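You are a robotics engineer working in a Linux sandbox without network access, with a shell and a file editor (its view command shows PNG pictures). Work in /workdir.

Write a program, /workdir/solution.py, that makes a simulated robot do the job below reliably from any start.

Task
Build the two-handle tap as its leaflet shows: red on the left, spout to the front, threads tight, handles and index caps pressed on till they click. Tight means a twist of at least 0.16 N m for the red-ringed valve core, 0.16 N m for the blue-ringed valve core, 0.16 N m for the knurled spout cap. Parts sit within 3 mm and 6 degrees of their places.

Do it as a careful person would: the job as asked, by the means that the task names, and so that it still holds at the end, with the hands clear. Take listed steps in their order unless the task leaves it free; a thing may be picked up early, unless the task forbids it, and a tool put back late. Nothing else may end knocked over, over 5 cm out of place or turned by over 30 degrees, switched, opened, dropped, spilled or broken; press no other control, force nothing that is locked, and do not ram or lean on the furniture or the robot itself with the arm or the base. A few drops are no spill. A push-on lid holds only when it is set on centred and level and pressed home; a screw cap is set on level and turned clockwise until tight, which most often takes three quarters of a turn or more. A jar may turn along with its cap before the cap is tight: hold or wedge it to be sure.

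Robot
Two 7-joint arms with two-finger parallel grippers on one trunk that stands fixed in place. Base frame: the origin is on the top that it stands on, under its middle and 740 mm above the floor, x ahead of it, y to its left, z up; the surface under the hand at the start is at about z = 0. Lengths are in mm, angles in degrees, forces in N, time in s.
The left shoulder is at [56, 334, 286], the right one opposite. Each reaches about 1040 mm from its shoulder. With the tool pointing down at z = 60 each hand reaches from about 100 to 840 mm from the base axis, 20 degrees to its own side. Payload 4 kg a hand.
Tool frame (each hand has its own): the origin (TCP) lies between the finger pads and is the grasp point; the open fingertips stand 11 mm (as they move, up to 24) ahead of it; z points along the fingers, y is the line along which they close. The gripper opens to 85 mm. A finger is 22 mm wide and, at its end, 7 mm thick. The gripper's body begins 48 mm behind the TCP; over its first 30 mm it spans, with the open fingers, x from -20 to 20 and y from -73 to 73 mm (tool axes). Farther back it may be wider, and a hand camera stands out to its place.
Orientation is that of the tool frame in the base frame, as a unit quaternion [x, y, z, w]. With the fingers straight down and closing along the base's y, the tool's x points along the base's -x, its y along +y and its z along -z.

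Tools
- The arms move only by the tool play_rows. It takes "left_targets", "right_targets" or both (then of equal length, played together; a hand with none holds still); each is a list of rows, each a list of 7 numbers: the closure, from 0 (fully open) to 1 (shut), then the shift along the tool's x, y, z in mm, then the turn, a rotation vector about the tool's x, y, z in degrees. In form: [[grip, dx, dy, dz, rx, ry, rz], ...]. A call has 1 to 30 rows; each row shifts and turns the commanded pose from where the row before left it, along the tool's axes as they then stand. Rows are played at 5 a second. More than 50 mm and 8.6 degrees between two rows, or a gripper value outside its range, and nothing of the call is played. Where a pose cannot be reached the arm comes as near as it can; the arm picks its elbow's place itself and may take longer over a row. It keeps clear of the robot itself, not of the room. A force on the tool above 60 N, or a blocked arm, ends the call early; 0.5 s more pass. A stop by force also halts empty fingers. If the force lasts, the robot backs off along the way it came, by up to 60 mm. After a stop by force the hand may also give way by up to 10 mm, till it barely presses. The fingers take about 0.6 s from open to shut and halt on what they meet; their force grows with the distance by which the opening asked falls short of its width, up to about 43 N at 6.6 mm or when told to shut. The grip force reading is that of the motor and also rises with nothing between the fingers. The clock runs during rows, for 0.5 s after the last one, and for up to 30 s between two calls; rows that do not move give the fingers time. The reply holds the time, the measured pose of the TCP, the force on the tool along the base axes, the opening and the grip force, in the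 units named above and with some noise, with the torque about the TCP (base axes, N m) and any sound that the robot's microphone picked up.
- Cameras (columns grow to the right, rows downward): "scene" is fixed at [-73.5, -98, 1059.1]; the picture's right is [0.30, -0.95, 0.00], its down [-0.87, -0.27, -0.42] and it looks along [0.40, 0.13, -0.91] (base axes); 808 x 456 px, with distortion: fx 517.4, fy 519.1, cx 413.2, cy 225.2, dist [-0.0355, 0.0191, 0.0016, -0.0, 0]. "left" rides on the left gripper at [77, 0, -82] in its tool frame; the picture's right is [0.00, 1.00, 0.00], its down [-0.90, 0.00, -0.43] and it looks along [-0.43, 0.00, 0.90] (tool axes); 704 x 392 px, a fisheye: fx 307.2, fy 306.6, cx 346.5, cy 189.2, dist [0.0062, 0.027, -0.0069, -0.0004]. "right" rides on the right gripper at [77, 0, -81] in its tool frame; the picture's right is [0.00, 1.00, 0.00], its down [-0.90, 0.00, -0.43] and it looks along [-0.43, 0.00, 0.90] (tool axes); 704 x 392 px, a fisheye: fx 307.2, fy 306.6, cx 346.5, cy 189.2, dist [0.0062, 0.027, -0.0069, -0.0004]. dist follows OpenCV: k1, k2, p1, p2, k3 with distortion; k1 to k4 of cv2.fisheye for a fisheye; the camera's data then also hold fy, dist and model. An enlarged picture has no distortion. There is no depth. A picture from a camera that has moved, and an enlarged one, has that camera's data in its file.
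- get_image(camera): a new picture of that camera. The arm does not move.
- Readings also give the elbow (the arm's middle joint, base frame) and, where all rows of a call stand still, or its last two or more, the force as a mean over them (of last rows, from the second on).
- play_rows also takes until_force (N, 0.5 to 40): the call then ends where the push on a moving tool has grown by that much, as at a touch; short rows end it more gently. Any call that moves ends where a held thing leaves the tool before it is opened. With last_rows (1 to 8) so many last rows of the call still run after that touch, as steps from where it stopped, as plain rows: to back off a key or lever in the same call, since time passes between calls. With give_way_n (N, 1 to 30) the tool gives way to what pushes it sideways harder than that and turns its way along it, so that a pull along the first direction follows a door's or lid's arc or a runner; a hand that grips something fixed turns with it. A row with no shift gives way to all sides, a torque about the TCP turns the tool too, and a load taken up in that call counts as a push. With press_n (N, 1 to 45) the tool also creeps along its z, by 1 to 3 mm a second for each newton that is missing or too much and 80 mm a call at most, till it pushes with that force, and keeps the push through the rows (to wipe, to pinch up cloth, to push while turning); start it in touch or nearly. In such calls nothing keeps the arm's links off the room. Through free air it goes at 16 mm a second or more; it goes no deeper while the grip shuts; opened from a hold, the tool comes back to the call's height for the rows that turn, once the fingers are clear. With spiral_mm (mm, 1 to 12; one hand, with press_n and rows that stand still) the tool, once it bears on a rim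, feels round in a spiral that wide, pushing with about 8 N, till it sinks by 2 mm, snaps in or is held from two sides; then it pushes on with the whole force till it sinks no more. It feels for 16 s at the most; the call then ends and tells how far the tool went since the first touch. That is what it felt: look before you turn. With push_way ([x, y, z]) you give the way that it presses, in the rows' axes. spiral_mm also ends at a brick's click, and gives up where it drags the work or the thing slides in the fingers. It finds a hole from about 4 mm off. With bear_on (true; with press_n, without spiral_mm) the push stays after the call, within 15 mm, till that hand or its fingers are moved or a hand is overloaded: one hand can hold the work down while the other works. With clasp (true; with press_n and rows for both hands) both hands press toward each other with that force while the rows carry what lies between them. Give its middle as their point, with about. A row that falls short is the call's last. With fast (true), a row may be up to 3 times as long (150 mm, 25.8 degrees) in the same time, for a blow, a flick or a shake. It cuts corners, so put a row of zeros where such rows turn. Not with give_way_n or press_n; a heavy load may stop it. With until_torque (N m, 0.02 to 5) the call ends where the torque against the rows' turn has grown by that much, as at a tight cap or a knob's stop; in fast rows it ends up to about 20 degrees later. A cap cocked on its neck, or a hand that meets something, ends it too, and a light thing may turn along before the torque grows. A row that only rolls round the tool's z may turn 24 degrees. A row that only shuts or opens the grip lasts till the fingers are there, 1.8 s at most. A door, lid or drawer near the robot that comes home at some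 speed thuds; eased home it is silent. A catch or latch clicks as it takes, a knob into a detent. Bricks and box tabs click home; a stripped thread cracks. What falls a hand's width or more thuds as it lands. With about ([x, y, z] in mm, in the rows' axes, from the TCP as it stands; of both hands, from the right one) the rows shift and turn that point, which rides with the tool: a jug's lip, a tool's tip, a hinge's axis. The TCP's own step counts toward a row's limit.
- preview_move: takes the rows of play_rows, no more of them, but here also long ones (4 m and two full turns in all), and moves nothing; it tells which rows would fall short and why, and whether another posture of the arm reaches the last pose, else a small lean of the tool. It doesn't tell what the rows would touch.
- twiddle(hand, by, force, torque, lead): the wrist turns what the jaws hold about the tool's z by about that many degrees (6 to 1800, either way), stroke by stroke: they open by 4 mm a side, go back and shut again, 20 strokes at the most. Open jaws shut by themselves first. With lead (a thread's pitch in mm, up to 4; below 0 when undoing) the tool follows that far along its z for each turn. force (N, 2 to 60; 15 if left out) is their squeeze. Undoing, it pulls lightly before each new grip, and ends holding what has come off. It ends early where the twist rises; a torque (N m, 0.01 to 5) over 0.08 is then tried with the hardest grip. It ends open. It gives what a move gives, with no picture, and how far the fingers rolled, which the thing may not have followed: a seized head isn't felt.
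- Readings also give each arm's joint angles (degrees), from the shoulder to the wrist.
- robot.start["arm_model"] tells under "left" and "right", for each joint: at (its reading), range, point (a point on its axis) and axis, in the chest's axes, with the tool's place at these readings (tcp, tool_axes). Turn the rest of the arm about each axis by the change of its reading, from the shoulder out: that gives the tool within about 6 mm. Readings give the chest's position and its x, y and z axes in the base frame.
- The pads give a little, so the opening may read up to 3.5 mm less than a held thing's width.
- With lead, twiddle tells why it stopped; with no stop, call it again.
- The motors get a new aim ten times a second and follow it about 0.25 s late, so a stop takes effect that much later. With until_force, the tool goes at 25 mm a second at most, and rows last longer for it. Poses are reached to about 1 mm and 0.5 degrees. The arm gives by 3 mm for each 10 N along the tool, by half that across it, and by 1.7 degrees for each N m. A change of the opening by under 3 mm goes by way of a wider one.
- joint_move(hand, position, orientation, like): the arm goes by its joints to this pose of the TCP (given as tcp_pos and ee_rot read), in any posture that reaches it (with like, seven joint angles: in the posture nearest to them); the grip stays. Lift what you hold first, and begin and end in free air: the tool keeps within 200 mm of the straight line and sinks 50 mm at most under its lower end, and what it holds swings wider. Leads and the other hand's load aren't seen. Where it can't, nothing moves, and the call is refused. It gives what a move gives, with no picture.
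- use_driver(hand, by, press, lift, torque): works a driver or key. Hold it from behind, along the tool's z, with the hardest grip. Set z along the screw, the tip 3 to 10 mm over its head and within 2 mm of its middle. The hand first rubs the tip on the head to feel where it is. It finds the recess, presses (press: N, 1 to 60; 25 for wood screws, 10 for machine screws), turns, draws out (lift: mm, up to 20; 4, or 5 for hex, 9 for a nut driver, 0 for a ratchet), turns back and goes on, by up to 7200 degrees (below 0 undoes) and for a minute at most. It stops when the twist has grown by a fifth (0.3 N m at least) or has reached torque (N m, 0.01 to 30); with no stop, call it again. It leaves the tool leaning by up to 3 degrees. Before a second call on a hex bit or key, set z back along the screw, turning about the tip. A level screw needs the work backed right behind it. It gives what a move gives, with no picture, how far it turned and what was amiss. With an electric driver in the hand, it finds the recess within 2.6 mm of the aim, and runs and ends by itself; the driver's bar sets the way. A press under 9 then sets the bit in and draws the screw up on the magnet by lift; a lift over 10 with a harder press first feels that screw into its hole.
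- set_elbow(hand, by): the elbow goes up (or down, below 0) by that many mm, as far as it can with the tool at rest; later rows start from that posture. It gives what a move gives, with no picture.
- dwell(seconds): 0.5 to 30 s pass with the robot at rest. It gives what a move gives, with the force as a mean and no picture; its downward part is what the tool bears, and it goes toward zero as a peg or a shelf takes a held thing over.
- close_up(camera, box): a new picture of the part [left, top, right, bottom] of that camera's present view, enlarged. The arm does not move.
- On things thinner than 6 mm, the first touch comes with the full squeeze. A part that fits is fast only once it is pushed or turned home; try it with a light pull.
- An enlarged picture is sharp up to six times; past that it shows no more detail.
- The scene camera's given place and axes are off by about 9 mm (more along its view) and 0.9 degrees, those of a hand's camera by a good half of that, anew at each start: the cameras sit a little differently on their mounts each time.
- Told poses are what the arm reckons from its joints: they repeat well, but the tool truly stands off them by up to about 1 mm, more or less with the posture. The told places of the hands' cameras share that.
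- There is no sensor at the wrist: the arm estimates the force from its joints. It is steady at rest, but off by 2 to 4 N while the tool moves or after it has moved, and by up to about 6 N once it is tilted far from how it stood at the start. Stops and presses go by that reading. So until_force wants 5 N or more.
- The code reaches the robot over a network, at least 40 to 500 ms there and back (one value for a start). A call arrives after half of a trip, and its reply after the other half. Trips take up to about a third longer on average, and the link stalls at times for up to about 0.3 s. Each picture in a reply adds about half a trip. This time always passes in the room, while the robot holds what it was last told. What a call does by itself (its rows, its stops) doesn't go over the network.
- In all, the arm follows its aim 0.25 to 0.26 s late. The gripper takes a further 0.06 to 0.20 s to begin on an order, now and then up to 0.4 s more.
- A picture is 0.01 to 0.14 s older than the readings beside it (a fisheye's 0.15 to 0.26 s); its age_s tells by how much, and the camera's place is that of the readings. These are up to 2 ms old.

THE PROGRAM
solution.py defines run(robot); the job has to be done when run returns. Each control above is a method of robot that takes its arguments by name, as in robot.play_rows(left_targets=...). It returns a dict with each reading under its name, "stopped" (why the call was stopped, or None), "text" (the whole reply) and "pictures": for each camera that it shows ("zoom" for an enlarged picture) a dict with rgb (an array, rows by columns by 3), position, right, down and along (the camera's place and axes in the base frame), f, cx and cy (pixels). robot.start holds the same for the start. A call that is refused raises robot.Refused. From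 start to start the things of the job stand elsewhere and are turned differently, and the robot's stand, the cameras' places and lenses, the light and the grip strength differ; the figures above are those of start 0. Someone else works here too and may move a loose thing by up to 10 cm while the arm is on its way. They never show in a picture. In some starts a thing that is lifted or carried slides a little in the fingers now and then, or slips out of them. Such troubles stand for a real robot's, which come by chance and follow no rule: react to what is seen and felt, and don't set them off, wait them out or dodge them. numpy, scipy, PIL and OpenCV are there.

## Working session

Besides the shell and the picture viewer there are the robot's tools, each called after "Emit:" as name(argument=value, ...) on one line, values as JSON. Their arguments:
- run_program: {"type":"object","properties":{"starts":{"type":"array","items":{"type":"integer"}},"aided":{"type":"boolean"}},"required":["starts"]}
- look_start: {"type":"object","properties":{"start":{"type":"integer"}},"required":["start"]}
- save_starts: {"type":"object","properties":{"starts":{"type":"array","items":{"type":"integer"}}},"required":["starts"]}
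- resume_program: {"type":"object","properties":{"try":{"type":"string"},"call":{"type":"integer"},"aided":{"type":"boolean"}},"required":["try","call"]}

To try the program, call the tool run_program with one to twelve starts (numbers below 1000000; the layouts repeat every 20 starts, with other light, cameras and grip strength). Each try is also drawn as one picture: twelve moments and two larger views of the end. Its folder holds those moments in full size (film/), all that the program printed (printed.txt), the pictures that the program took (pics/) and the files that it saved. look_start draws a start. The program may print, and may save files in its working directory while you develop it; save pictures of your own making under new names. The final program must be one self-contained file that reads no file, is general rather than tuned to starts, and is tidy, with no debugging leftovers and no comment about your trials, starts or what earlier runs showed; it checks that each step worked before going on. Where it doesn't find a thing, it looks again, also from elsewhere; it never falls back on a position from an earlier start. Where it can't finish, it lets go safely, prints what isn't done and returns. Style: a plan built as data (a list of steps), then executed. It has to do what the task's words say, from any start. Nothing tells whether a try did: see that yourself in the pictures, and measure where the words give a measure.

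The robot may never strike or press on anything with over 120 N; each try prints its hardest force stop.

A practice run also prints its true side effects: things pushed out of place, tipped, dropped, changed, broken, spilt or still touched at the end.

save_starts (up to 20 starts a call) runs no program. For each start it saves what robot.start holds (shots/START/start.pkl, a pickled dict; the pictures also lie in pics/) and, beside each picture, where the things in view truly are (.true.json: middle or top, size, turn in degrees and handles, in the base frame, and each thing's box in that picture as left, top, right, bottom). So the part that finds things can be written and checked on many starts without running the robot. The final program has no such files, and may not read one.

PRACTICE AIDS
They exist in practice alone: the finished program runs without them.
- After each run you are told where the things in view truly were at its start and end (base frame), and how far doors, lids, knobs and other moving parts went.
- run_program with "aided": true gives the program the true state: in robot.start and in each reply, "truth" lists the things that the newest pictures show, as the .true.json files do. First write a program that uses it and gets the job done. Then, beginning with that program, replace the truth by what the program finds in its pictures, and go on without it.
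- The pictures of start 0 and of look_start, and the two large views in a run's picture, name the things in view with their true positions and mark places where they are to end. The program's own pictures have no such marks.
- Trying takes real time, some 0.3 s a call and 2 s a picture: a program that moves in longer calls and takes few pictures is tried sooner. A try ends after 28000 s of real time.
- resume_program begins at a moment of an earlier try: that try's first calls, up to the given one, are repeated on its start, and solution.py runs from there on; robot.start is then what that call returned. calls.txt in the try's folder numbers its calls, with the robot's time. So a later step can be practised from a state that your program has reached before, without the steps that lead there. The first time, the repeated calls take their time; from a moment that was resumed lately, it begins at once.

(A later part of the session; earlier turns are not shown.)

```bash
cd /workdir; ls; wc -l src/*; cat dev/build.sh
```

```text
__pycache__
dev
log.txt
old
pics
runs
shots
solution.py
src
start0
truths.txt
   82 src/10_head.py
  217 src/20_shapes.py
   69 src/30_view.py
  143 src/35_edges.py
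   27 src/36_calib.py
  234 src/40_find.py
   60 src/50_kin.py
   89 src/55_clear.py
  205 src/60_hand.py
  155 src/70_bench.py
  207 src/75_seek.py
  249 src/80_pick.py
  222 src/85_fit.py
   46 src/90_plan.py
 2005 total
#!/bin/bash
# build.sh [dev script]  -> solution.py ; always dev/lib.py
cd /workdir; cat src/*.py > dev/lib.py
if [ "$1" = "lib" ]; then exit 0; fi
cat src/*.py $@ > solution.py
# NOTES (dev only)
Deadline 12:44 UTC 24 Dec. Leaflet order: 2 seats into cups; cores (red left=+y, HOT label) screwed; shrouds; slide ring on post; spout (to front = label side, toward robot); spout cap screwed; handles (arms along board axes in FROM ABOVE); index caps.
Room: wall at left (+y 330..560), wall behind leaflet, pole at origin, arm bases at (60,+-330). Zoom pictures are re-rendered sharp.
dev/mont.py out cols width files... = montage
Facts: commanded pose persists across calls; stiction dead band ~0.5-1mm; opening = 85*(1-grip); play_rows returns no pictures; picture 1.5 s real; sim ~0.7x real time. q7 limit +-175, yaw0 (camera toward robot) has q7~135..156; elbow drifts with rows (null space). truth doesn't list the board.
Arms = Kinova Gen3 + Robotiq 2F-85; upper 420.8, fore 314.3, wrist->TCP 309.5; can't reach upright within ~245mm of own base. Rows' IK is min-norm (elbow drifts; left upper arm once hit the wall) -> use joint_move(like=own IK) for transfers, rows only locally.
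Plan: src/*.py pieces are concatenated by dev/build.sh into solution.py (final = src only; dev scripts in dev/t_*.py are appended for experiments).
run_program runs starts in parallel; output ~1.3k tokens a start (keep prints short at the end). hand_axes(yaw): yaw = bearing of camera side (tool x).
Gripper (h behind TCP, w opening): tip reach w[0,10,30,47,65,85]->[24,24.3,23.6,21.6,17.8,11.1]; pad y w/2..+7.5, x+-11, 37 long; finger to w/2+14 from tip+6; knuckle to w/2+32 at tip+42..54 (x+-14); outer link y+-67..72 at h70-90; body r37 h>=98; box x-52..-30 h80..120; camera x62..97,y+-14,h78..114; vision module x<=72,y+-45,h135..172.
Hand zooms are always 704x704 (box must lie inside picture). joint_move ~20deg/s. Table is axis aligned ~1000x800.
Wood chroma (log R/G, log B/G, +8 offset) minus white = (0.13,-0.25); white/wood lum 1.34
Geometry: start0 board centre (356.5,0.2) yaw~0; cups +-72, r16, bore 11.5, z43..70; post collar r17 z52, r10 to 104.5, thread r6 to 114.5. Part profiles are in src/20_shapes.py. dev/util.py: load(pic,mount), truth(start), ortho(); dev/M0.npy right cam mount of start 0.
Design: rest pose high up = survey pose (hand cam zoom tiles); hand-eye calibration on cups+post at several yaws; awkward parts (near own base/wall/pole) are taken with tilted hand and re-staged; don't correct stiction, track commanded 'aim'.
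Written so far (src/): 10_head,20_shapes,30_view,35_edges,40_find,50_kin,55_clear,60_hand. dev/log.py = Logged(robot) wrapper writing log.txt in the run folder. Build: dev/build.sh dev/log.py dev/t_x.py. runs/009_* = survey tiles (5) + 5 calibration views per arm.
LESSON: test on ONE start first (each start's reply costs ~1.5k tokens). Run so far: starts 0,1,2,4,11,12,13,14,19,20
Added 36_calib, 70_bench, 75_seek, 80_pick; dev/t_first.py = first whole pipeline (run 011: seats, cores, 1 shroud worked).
Truth finals: seat 44-58, core 58-104 (thread starts at foot 62.7, pitch 1.5, ~1050deg; twiddle 65s/call; text 'stopped: the twist at the wrist rose to the torque asked for'; torque 0.3 no crack), shroud 44-88. Calibration needs TCP xy baseline (else yaw unobservable). Arm hunts +-1mm between calls -> take tool place from picture's camera position.
```

```bash
cd /workdir; cat src/10_head.py src/20_shapes.py src/30_view.py src/35_edges.py src/36_calib.py
```

```text
"""Builds the two-handle tap of the leaflet with a two-armed robot.

Lengths are in mm, angles in degrees, places in the base frame.
"""
import re
from contextlib import suppress
from dataclasses import dataclass, replace
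from itertools import product

import cv2
import numpy as np
from scipy import ndimage
from scipy.optimize import least_squares
from scipy.sparse.csgraph import dijkstra
from scipy.spatial.transform import Rotation

UP = np.array([0.0, 0.0, 1.0])
UPRIGHT = np.eye(3)


class Trouble(Exception):
    """A step did not go as it should."""


# ---------------------------------------------------------------- geometry

def unit(v):
    v = np.asarray(v, float)
    return v / np.maximum(np.linalg.norm(v, axis=-1, keepdims=True), 1e-9)


def turn(axis, angle):
    """Rotation matrices about 'x', 'y' or 'z' for an angle or an array of angles."""
    a = np.radians(np.asarray(angle, float))
    i = "xyz".index(axis)
    j, k = (i + 1) % 3, (i + 2) % 3
    m = np.zeros(a.shape + (3, 3))
    m[..., i, i] = 1
    m[..., j, j] = m[..., k, k] = np.cos(a)
    m[..., k, j], m[..., j, k] = np.sin(a), -np.sin(a)
    return m


def spin(vector):
    """The rotation matrix of a rotation vector."""
    return Rotation.from_rotvec(vector, degrees=True).as_matrix()


def heading(angle):
    return turn("z", angle)[..., 0]


def bearing(v):
    v = np.asarray(v, float)
    return np.degrees(np.arctan2(v[..., 1], v[..., 0]))


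def wrap(angle, period=360.0):
    return (angle + period / 2) % period - period / 2


def angle_between(a, b):
    return float(np.degrees(np.arccos(np.clip(unit(a) @ unit(b), -1, 1))))


def at(xy, z):
    return np.array([xy[0], xy[1], z], float)


def apart(a, b):
    """The distance of two places seen from above."""
    return float(np.hypot(a[0] - b[0], a[1] - b[1]))


def hand_axes(yaw, pitch=0.0, roll=0.0):
    """Tool axes with the fingers down and the camera toward the bearing yaw.

    A pitch above 0 leans the wrist toward the camera's side.
    """
    return turn("z", yaw) @ turn("y", pitch) @ turn("x", np.asarray(roll) + 180.0)


# ---------------------------------------------------------------- the kit

@dataclass(frozen=True, eq=False)
class Shape:
    """A turned part: outline, sharp rims and bore as (radius, height).

    limbs are balls (x, y, z, radius) that make up its tube or its arms.
    """
    outline: tuple
    rims: tuple
    bore: tuple = ((-1, 0),)
    limbs: tuple = ()

    @property
    def height(self):
        return self.outline[-1][1]

    @property
    def radius(self):
        return max(r for r, _ in self.outline)

    @property
    def area(self):
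        """About how much it hides, from whatever side it is seen."""
        return 1.3 * (self.radius * (self.radius + self.height) + sum(r * r for *_, r in self.limbs))

    @property
    def centre(self):
        """About the middle of what it hides."""
        body = UP * self.height / 2
        return body + sum(1.3 * r * r * (limb - body) for *limb, r in self.limbs) / self.area

    def contains(self, points):
        radius, z = np.hypot(points[..., 0], points[..., 1]), points[..., 2]
        outer, inner = (np.interp(z, *np.array(line).T[::-1]) for line in (self.outline, self.bore))
        inside = ((radius < outer - 0.15) & (radius > inner + 0.15)
                  & (z > 0.15) & (z < self.height - 0.15))
        for *centre, r in self.limbs:
            inside |= ((points - centre) ** 2).sum(axis=-1) < (r - 0.15) ** 2
        return inside

    def depth(self, axes):
        """How far the part reaches below its foot when it has these axes."""
        up = axes[2]
        return max([r * np.hypot(*up[:2]) - z * up[2] for r, z in self.outline]
                   + [r - up @ centre for *centre, r in self.limbs])


def tube(line, radius):
    """Balls along a line of (x, z) points."""
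    line = np.array(line, float)
    along = np.append(0, np.cumsum(np.linalg.norm(np.diff(line, axis=0), axis=1)))
    return tuple((np.interp(s, along, line[:, 0]), 0, np.interp(s, along, line[:, 1]), radius)
                 for s in np.arange(0, along[-1], 5))


SPOUT_TUBE = ((19, 20), (25, 20.7), (33, 22.8), (41, 27), (51.6, 37.6), (62.3, 50.8), (68, 57.8),
              (73.8, 63), (84.7, 67.4), (95.4, 67.3), (107, 64.3), (118.3, 56.2), (124, 42), (124, 16))

SEAT = Shape(((9.3, 0), (10.8, 1.4), (10.8, 12.6), (9.3, 14)),
             ((4.6, 0), (10.8, 1.4), (10.8, 5.8), (10.8, 8.2), (10.8, 12.6), (4.6, 14)), ((4.6, 0),))
CORE = Shape(((9.8, 0), (10.8, 1.2), (10.8, 12), (15.3, 12.4), (15.3, 22.5), (13.7, 24.3), (8, 24.4),
              (8, 31.8), (4, 32), (4, 44.6), (3, 45.6)),
             ((9.8, 0), (15.3, 12.4), (13.7, 24.3), (8, 31.8), (3, 45.6)))
SHROUD = Shape(((21, 0), (22, 1), (22, 4), (20, 7), (20, 37.8), (15.8, 44)),
               ((17, 1.2), (22, 1), (20, 37.8), (15.8, 44), (8.9, 44)),
               ((18.2, 0), (17, 1.2), (17, 34), (8.9, 35)))
RING = Shape(((16.2, 0), (17, 0.8), (17, 4.2), (16.2, 5)), ((17, 0.8), (17, 4.2), (10.5, 4.2)),
             ((11.3, 0), (10.5, 0.8), (10.5, 4.2), (11.3, 5)))
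HUB = Shape(((16.8, 0), (16.8, 47.5), (16.3, 48)), ((11, 0), (16.8, 0), (16.8, 47.5), (10.6, 48)),
            ((10.6, 0),), tube(SPOUT_TUBE, 8.4) + ((124, 0, 11, 11),))
CAP = Shape(((15.4, 0), (16.6, 1.3), (16.4, 14), (10.9, 19.7)),
            ((7.3, 0), (16.6, 1.3), (16.4, 14), (10.9, 19.7)), ((7.3, 0), (6.3, 1), (6.3, 11), (-1, 12)))
HANDLE = Shape(((11.5, 0), (11.5, 22.8), (10.5, 24)),
               ((5.4, 0), (11.7, 0.6), (11.5, 6), (10.5, 24), (8.3, 24), (7.4, 23)),
               ((5.4, 0), (4.2, 1.2), (4.2, 17), (7.3, 17.1), (7.3, 23), (8.5, 24)),
               tuple((*out * heading(a)[:2], 14, r) for a in range(0, 360, 90)
                     for out, r in ((13, 4.1), (15.5, 4.1), (18, 4.1), (20.5, 4.1), (24.5, 5.4))))
INDEX = Shape(((6, 0), (6.9, 1), (6.9, 6), (9.2, 6.1), (9.8, 6.8), (9.8, 14.4), (6.9, 17)),
              ((6.9, 1), (9.8, 6.8), (9.8, 14.4), (6.9, 17)))
CUP = Shape(((16, 44), (16, 69), (15, 70)), ((11.5, 68.5), (13, 70), (15, 70), (16, 69)),
            ((11.5, 68.5), (13, 70)))
POST = Shape(((17, 44), (17, 52), (10, 52.1), (10, 103), (8.5, 104.5), (6, 104.6), (6, 113),
              (4.7, 114.5)), ((17, 52), (10, 103), (4.7, 114.5)))

HOT, MIDDLE, COLD = 72.0, 0.0, -72.0     # stations along the tap's body
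LABEL_OUT = 40.0                         # the labels lie this far before them
BOARD_TOP, DECK_TOP = 24.0, 44.0
REST_TOP = 7.0                           # the slide ring comes on a small wooden rest


@dataclass(frozen=True)
class Grip:
    """A way to hold a part, with width between the pads.

    They bear on it at a height over its foot and at a distance (out) from its axis, and the
    fingertips come down to tips over its foot. turns are the hand's yaws from the part's own,
    spares tell how much wider the fingers may come down, and lean how far the hand may lean.
    """
    width: float
    height: float
    tips: float
    turns: tuple = tuple(range(0, 360, 6))
    spares: tuple = (18, 9)
    out: float = 0.0
    lean: float = 60.0


@dataclass(frozen=True, eq=False)
class Kind:
    """A kind of part. It is fitted with the first of its grips.

    bands tell how it looks from above: (tint, height, inner radius, outer radius, the share that
    is enough). falls are its axes in each way in which it can lie; from a tilt of up to steady
    it drops back onto its foot. stuff is the tint that shows however it lies.
    """
    name: str
    shape: Shape
    grips: tuple
    bands: tuple
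    falls: np.ndarray
    steady: float
    tint: str = "plain"
    stuff: str = "plain"

    def settles_at(self, tilt):
        """The tilt at which it comes to rest if it is let go at a tilt."""
        tilts = [round(angle_between(fall[:, 2], UP)) for fall in self.falls if tilt > self.steady]
        return min(tilts, key=lambda rest: abs(rest - tilt), default=0)


def coloured_kinds(tint):
    between_arms = (45, 135, 225, 315)
    return (
        Kind(f"{tint}-ringed valve core", CORE, (Grip(30.5, 18, 13),),
             ((tint, 24, 9, 12.5, 0.7), ("brass", 33, 0, 6, 0.7), ("wood", 0, 27, 33, 0.4)),
             turn("y", (68, 90, 118)), 16, tint, "brass"),
        Kind(f"{tint}-ringed cross handle", HANDLE,
             (Grip(31.5, 14, 4, between_arms, lean=15),
              *(Grip(46, 14, 1, between_arms, out=out) for out in (-17.5, 17.5))),
             ((tint, 16, 14.5, 18.5, 0.25), ("plain", 24, 0, 10, 0.7),
              ("not " + tint, 24, 0, 8, 0.95), ("wood", 0, 36, 42, 0.4)),
             turn("y", (180,)), 75, tint),
        Kind(f"{tint} index cap", INDEX, (Grip(20, 12, 7.5), Grip(20, 8.5, 1)),
             ((tint, 14, 4, 8.5, 0.85), (tint, 15, 0, 4, 0.85), ("not " + tint, 11, 13, 17, 0.9),
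              ("wood", 0, 18, 24, 0.4)),
             turn("y", (59, 90, 180)), 16, tint, tint))


VALVE_SEAT = Kind("valve seat", SEAT, (Grip(21.6, 8, 5), Grip(21.6, 10.5, 1)),
                  (("white", 14, 6, 9, 0.9), ("not white", 14, 0, 3, 0.8),
                   ("not pale", 9, 14, 18, 0.75), ("wood", 0, 18, 24, 0.4)),
                  turn("y", (90,)), 30)
CHROME_SHROUD = Kind("chrome shroud", SHROUD, (Grip(40, 24, 14),),
                     (("pale", 44, 10.5, 15, 0.85), ("plain", 41, 16.5, 19, 0.7),
                      ("dark", 44, 0, 7, 0.8), ("wood", 0, 34, 40, 0.4)),
                     turn("y", (93, 180)), 20)
SLIDE_RING = Kind("slide ring", RING,
                  (Grip(34, 2.5, -2, (-36, -18, 0, 18, 36, 144, 162, 180, 198, 216)),),
                  (("white", 12, 12, 15.5, 0.9), ("not pale", 12, 0, 8, 0.9),
                   ("not pale", 10, 19.5, 23, 0.9), ("wood", 0, 40, 46, 0.4)),
                  turn("y", ()), 45)
SPOUT = Kind("swivel spout", HUB, (Grip(34, 44, 34.5, (90, 270), (9,)),),
             (("pale", 48, 12, 15.5, 0.85), ("not white", 48, 0, 7, 0.6),
              ("not pale", 48, 20, 24, 0.65), ("wood", 0, 32, 38, 0.3)),
             turn("y", 3.5) @ turn("x", (93, -93)), 8)
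SPOUT_CAP = Kind("knurled spout cap", CAP, (Grip(32.6, 8, 2.5),),
                 (("pale", 20, 0, 4, 0.9), ("pale", 20, 4, 9, 0.9), ("plain", 18, 10.5, 14.5, 0.75),
                  ("not pale", 12, 19, 23, 0.8), ("wood", 0, 25, 31, 0.4)),
                 turn("y", (90, 180)), 35)
RED_CORE, RED_HANDLE, RED_INDEX = coloured_kinds("red")
BLUE_CORE, BLUE_HANDLE, BLUE_INDEX = coloured_kinds("blue")


@dataclass(eq=False)
class Part:
    """A part where it is. Its z is its axis, its x runs along its tube, an arm or its rest."""
    kind: Kind
    foot: np.ndarray
    axes: np.ndarray
    score: float = 1.0

    @property
    def yaw(self):
        return bearing(self.axes[:, 0])

    @property
    def tilt(self):
        return angle_between(self.axes[:, 2], UP)

    @property
    def upright(self):
        return self.tilt < 5

    @property
    def middle(self):
        return self.foot + self.axes[:, 2] * self.kind.shape.height / 2

    def turned_over(self):
        return Part(self.kind, 2 * self.middle - self.foot, self.axes @ turn("y", 180))


@dataclass
class Board:
    """The tap's body; yaw is the bearing of its back."""
    middle: np.ndarray
    yaw: float

    def place(self, station, z=0.0):
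        return self.middle + station * heading(self.yaw + 90) + z * UP

    def ground(self, place):
        """The height of the table, the board or the deck under a place."""
        x, y, _ = np.abs((place - self.middle) @ turn("z", self.yaw))
        return DECK_TOP if x < 31 and y < 103 else BOARD_TOP if x < 51 and y < 126 else 0.0


# ---------------------------------------------------------------- pictures

class View:
    """A picture with its camera.

    mount corrects the camera's told place and axes in its own frame, drift in the base frame.
    """

    def __init__(self, picture, mount=None, drift=0.0):
        self.picture = picture
        self.rgb = np.ascontiguousarray(picture["rgb"])
        self.size = np.array(self.rgb.shape[1::-1])
        self.focal = np.array([picture["f"], picture.get("fy", picture["f"])], float)
        self.middle = np.array([picture["cx"], picture["cy"]], float)
        self.model = picture.get("model")
        self.dist = np.asarray(picture.get("dist", ()), float)
        told = np.array([picture["right"], picture["down"], picture["along"]], float).T
        told = Rotation.from_matrix(told).as_matrix()
        mount = np.zeros(6) if mount is None else mount
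        self.origin = np.asarray(picture["position"], float) + told @ mount[:3] - drift
        self.axes = told @ spin(mount[3:])

    def project(self, points):
        """Pixels of points; those that the lens does not take in lie far outside."""
        v = (np.asarray(points, float) - self.origin) @ self.axes
        across = np.maximum(np.hypot(v[..., 0], v[..., 1]), 1e-9)
        off_axis = np.arctan2(across, v[..., 2])
        if self.model == "fisheye":
            bent = off_axis * np.polyval([*self.dist[::-1], 1], off_axis ** 2)
            xy = v[..., :2] * (bent / across)[..., None]
        else:
            xy = v[..., :2] / np.maximum(v[..., 2:], 1e-3)
            if self.dist.size:
                k1, k2, p1, p2, k3 = self.dist
                x, y = np.clip(xy[..., 0], -2, 2), np.clip(xy[..., 1], -2, 2)
                rr = x * x + y * y
                grow = 1 + rr * (k1 + rr * (k2 + rr * k3))
                xy = np.stack([x * grow + 2 * p1 * x * y + p2 * (rr + 2 * x * x),
                               y * grow + 2 * p2 * x * y + p1 * (rr + 2 * y * y)], -1)
        return np.where((off_axis < 1.08)[..., None], xy * self.focal + self.middle, -1e4)

    def rays(self, pixels):
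        """Unit directions of pixels."""
        xy = (np.asarray(pixels, float) - self.middle) / self.focal
        if self.dist.size:
            undo = cv2.fisheye.undistortPoints if self.model == "fisheye" else cv2.undistortPoints
            xy = undo(xy.reshape(-1, 1, 2), np.eye(3), self.dist).reshape(xy.shape)
        return unit(np.concatenate([xy, np.ones_like(xy[..., :1])], -1) @ self.axes.T)

    def on_level(self, pixels, z):
        """Where the rays of pixels meet the height z."""
        d = self.rays(pixels)
        return self.origin + d * ((z - self.origin[2]) / np.minimum(d[..., 2:], -1e-3))

    def shows(self, points, margin=0):
        uv = self.project(points)
        return np.all((uv >= margin) & (uv <= self.size - 1 - margin), axis=-1)

    def scale(self, point):
        """Pixels for each mm at a point."""
        side = unit(np.cross(np.asarray(point) - self.origin, self.axes[:, 1]))
        return float(np.linalg.norm(self.project(point + side) - self.project(point)))


def sample(image, pixels):
    """The image at pixels given as an array (rows, columns, 2)."""
    return cv2.remap(image, np.asarray(pixels, np.float32), None, cv2.INTER_LINEAR)


# ---------------------------------------------------------------- fitting shapes to edges

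def model_edges(shape, eye):
    """Points and tangents on a shape's rims, flanks and limbs as seen from an eye in its frame."""
    ring = heading(np.arange(0, 360, 5))
    pieces = [(ring * r + UP * z, np.cross(UP, ring)) for r, z in shape.rims]
    away = np.hypot(*eye[:2])
    for (r, bottom), (_, top) in zip(shape.outline, shape.outline[1:]):
        if top - bottom > 6.5 and away > r + 0.3 * abs(eye[2]):
            line = np.outer(np.arange(bottom + 1, top, 1.5), UP)
            for side in np.degrees(np.arccos(r / away)) * np.array([-1, 1]):
                pieces.append((line + r * heading(bearing(eye) + side), UP + 0 * line))
    for (*centre, r), following in zip(shape.limbs, shape.limbs[1:] + shape.limbs[:1]):
        sight, onward = unit(eye - centre), np.subtract(following[:3], centre)
        across = unit(np.cross(sight, onward))
        is_end = np.linalg.norm(onward) > 12
        spokes = ring[::3 if is_end else 36] @ [across, np.cross(sight, across), sight]
        pieces.append((centre + r * spokes, np.cross(sight, spokes)))
    return [np.vstack(column) for column in zip(*pieces)]


def shown_edges(view, shape, foot, axes, hidden):
    """The shape's edge points that show in a view, with their pixels and normals there."""
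    eye = (view.origin - foot) @ axes
    points, tangents = model_edges(shape, eye)
    way = points + unit(eye - points) * (0.25 * np.arange(17) ** 2)[:, None, None]
    keep = ~shape.contains(way).any(axis=0) & view.shows(foot + points @ axes.T, 3)
    if hidden:
        keep &= ~hidden(foot + way @ axes.T).any(axis=0)
    places = foot + points[keep] @ axes.T
    pixels = view.project(places)
    along = unit(view.project(places + 0.1 * tangents[keep] @ axes.T) - pixels)
    return points[keep], pixels, along[:, ::-1] * [1, -1]


def edge_field(view, shrink):
    """The doubled direction of the edges in a shrunk view; its length is 1 at a clear edge."""
    small = cv2.resize(view.rgb, None, fx=shrink, fy=shrink, interpolation=cv2.INTER_AREA)
    small = cv2.GaussianBlur(small.astype(np.float32), (0, 0), 0.7)
    gx, gy = (cv2.Sobel(small, -1, dx, 1 - dx, scale=0.125) for dx in (1, 0))
    doubled = np.stack([gx * gx - gy * gy, 2 * gx * gy], -1).sum(axis=2)
    return doubled / ((gx * gx + gy * gy).sum(axis=2, keepdims=True) + 100)


def spread_over(reach, step, *directions):
    """Shifts by up to reach along each of some directions."""
    line = step * np.arange(-round(reach / step), round(reach / step) + 1)
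    return np.array(list(product(line, repeat=len(directions)))) @ np.array(directions, float)


def search(views, shape, poses, shifts, hidden=None, detail=2.5):
    """For each pose (foot, axes), the shift that matches the edges best; the best pose first."""
    shrinks = [min(1.0, detail / max(view.scale(poses[0][0]), 1)) for view in views]
    fields = [edge_field(view, shrink) for view, shrink in zip(views, shrinks)]
    found = []
    for foot, axes in poses:
        scores, count = np.zeros(len(shifts)), 50
        for view, shrink, field in zip(views, shrinks, fields):
            points, pixels, normals = shown_edges(view, shape, foot, axes, hidden)
            if len(points):
                centre = foot + axes @ points.mean(axis=0)
                moves = view.project(centre + shifts) - view.project(centre)
                seen = sample(field, np.float32(moves * shrink)[:, None]
                              + np.float32((pixels + 0.5) * shrink - 0.5))
                doubled = np.float32(heading(2 * bearing(normals))[:, :2])
                scores += seen.reshape(len(shifts), -1) @ doubled.ravel()
                count += len(points)
        found.append((scores.max() / count, foot + shifts[scores.argmax()], axes))
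    return [pose[1:] for pose in sorted(found, key=lambda pose: -pose[0])]


def trace_edges(view, shape, foot, axes, window, hidden):
    """The sharpest edge within window (mm) of each edge point, and how many points were sought."""
    points, pixels, normals = shown_edges(view, shape, foot, axes, hidden)
    if not len(points):
        return points, pixels, normals, 0
    half = max(2.0, window * view.scale(foot + axes @ points.mean(axis=0)))
    steps = np.arange(-np.ceil(half) - 2, np.ceil(half) + 2.1, 0.5)
    lines = sample(view.rgb, pixels[:, None] + normals[:, None] * steps[:, None]).astype(float)
    slope = np.linalg.norm(ndimage.gaussian_filter1d(lines, 2.0, axis=1, order=1), axis=2) * 2
    peaks = (slope == ndimage.maximum_filter1d(slope, 3, axis=1)) & (np.abs(steps) <= half)
    best = (np.sqrt(slope) * peaks * np.exp(-0.7 * (steps / half) ** 2)).argmax(axis=1)
    rows = np.arange(len(best))
    before, peak, after = (slope[rows, best + k] for k in (-1, 0, 1))
    shift = steps[best] + 0.25 * (after - before) / np.maximum(2 * peak - before - after, 1e-6)
    keep = peaks[rows, best] & (peak > 4)
    return points[keep], (pixels + normals * shift[:, None])[keep], normals[keep], len(points)


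@dataclass
class Fit:
    """A shape's pose, and the share of its edges that was found there."""
    foot: np.ndarray
    axes: np.ndarray
    quality: float


def refine(views, shape, pose, spreads, hidden=None, start=0.0):
    """Fits the numbers of pose(numbers) -> (foot, axes), which may stray from 0 by spreads."""
    def misses(numbers):
        foot, axes = pose(numbers)
        return np.concatenate([((view.project(foot + points @ axes.T) - pixels) * normals).sum(axis=1)
                               for view, (points, pixels, normals, _) in zip(views, traces)])

    numbers = start + np.zeros(len(spreads))
    for window in (1.2, 0.7, 0.4):
        traces = [trace_edges(view, shape, *pose(numbers), window, hidden) for view in views]
        if len(misses(numbers)) < 20:
            return Fit(*pose(numbers), 0.0)
        numbers = least_squares(lambda n: np.append(misses(n), n / spreads), numbers,
                                loss="soft_l1", f_scale=0.4, max_nfev=15).x
    foot, axes = pose(numbers)
    near = np.abs(misses(numbers)) < max(0.8, 0.25 * views[0].scale(foot))
    return Fit(foot, axes, near.sum() / sum(trace[3] for trace in traces))


def fit_resting(views, shape, foot, axes, reach, hidden=None):
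    """Finds a shape that rests as in this pose, within reach of it and perhaps turned a little."""
    shifts = spread_over(reach, 0.7, *np.eye(3)[:2])
    foot, axes = search(views, shape, [(foot, axes)], shifts, hidden)[0]
    return refine(views, shape, lambda n: (foot + at(n, 0), turn("z", n[2]) @ axes), (10, 10, 10),
                  hidden)


def fit_held(view, shape, foot, axes, pivot, tool, hidden):
    """Finds a shape between the pads, where it may have slid, or leant over about pivot."""
    def shifted(n):
        lean = spin(n[3] * tool[:, 1])
        return pivot + tool @ n[:3] + lean @ (foot - pivot), lean @ axes

    sight = unit((pivot - view.origin) @ tool * [1, 0, 1])
    across = spread_over(12, 0.4, tool @ np.cross(sight, (0, 1, 0)))
    starts = [np.zeros(4)]
    for leans, step in (((0,), 1.5), ((-24, -16, -8, 8, 16, 24), 4)):
        poses = [shifted(np.append(depth, lean))
                 for depth in spread_over(12, step, sight) for lean in leans]
        place, turned = search([view], shape, poses, across, hidden, 3.5)[0]
        lean = Rotation.from_matrix(turned @ axes.T).as_rotvec(degrees=True) @ tool[:, 1]
        starts.append(np.append((place - shifted(np.array([0, 0, 0, lean]))[0]) @ tool, lean))
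    fits = [refine([view], shape, shifted, (0.4, 0.5, 0.7, 0.7), hidden, start) for start in starts]
    return max(fits, key=lambda fit: fit.quality + 0.08 * (fit is fits[0]))


def solve_mount(pictures, mount, board, reach):
    """The camera's mount and the tap's body that together explain pictures of the body.

    Also gives how far (mm) the cups and the post were seen from their places at the worst.
    """
    sights = []
    for picture, (shape, station) in product(pictures, ((CUP, HOT), (POST, MIDDLE), (CUP, COLD))):
        view = View(picture, mount)
        fit = fit_resting([view], shape, board.place(station), UPRIGHT, reach)
        if fit.quality > 0.3:
            z = np.mean(shape.rims, axis=0)[1]
            sights.append((picture, station, z, view.project(fit.foot + z * UP)))
    if len(sights) < 2 * len(pictures):
        raise Trouble("the cups and the post do not show clearly")

    def misses(numbers):
        body = Board(at(numbers[6:8], 0), numbers[8])
        return np.concatenate([
            (View(picture, numbers[:6]).on_level(pixel, z) - body.place(station))[:2]
            for picture, station, z, pixel in sights])

    numbers = least_squares(
        lambda n: np.append(misses(n), n[:6] / [25, 25, 25, 2.5, 2.5, 2.5]),
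        [*mount, *board.middle[:2], board.yaw], loss="soft_l1", f_scale=0.3, max_nfev=30).x
    return numbers[:6], Board(at(numbers[6:8], 0), numbers[8]), np.abs(misses(numbers)).max()
```

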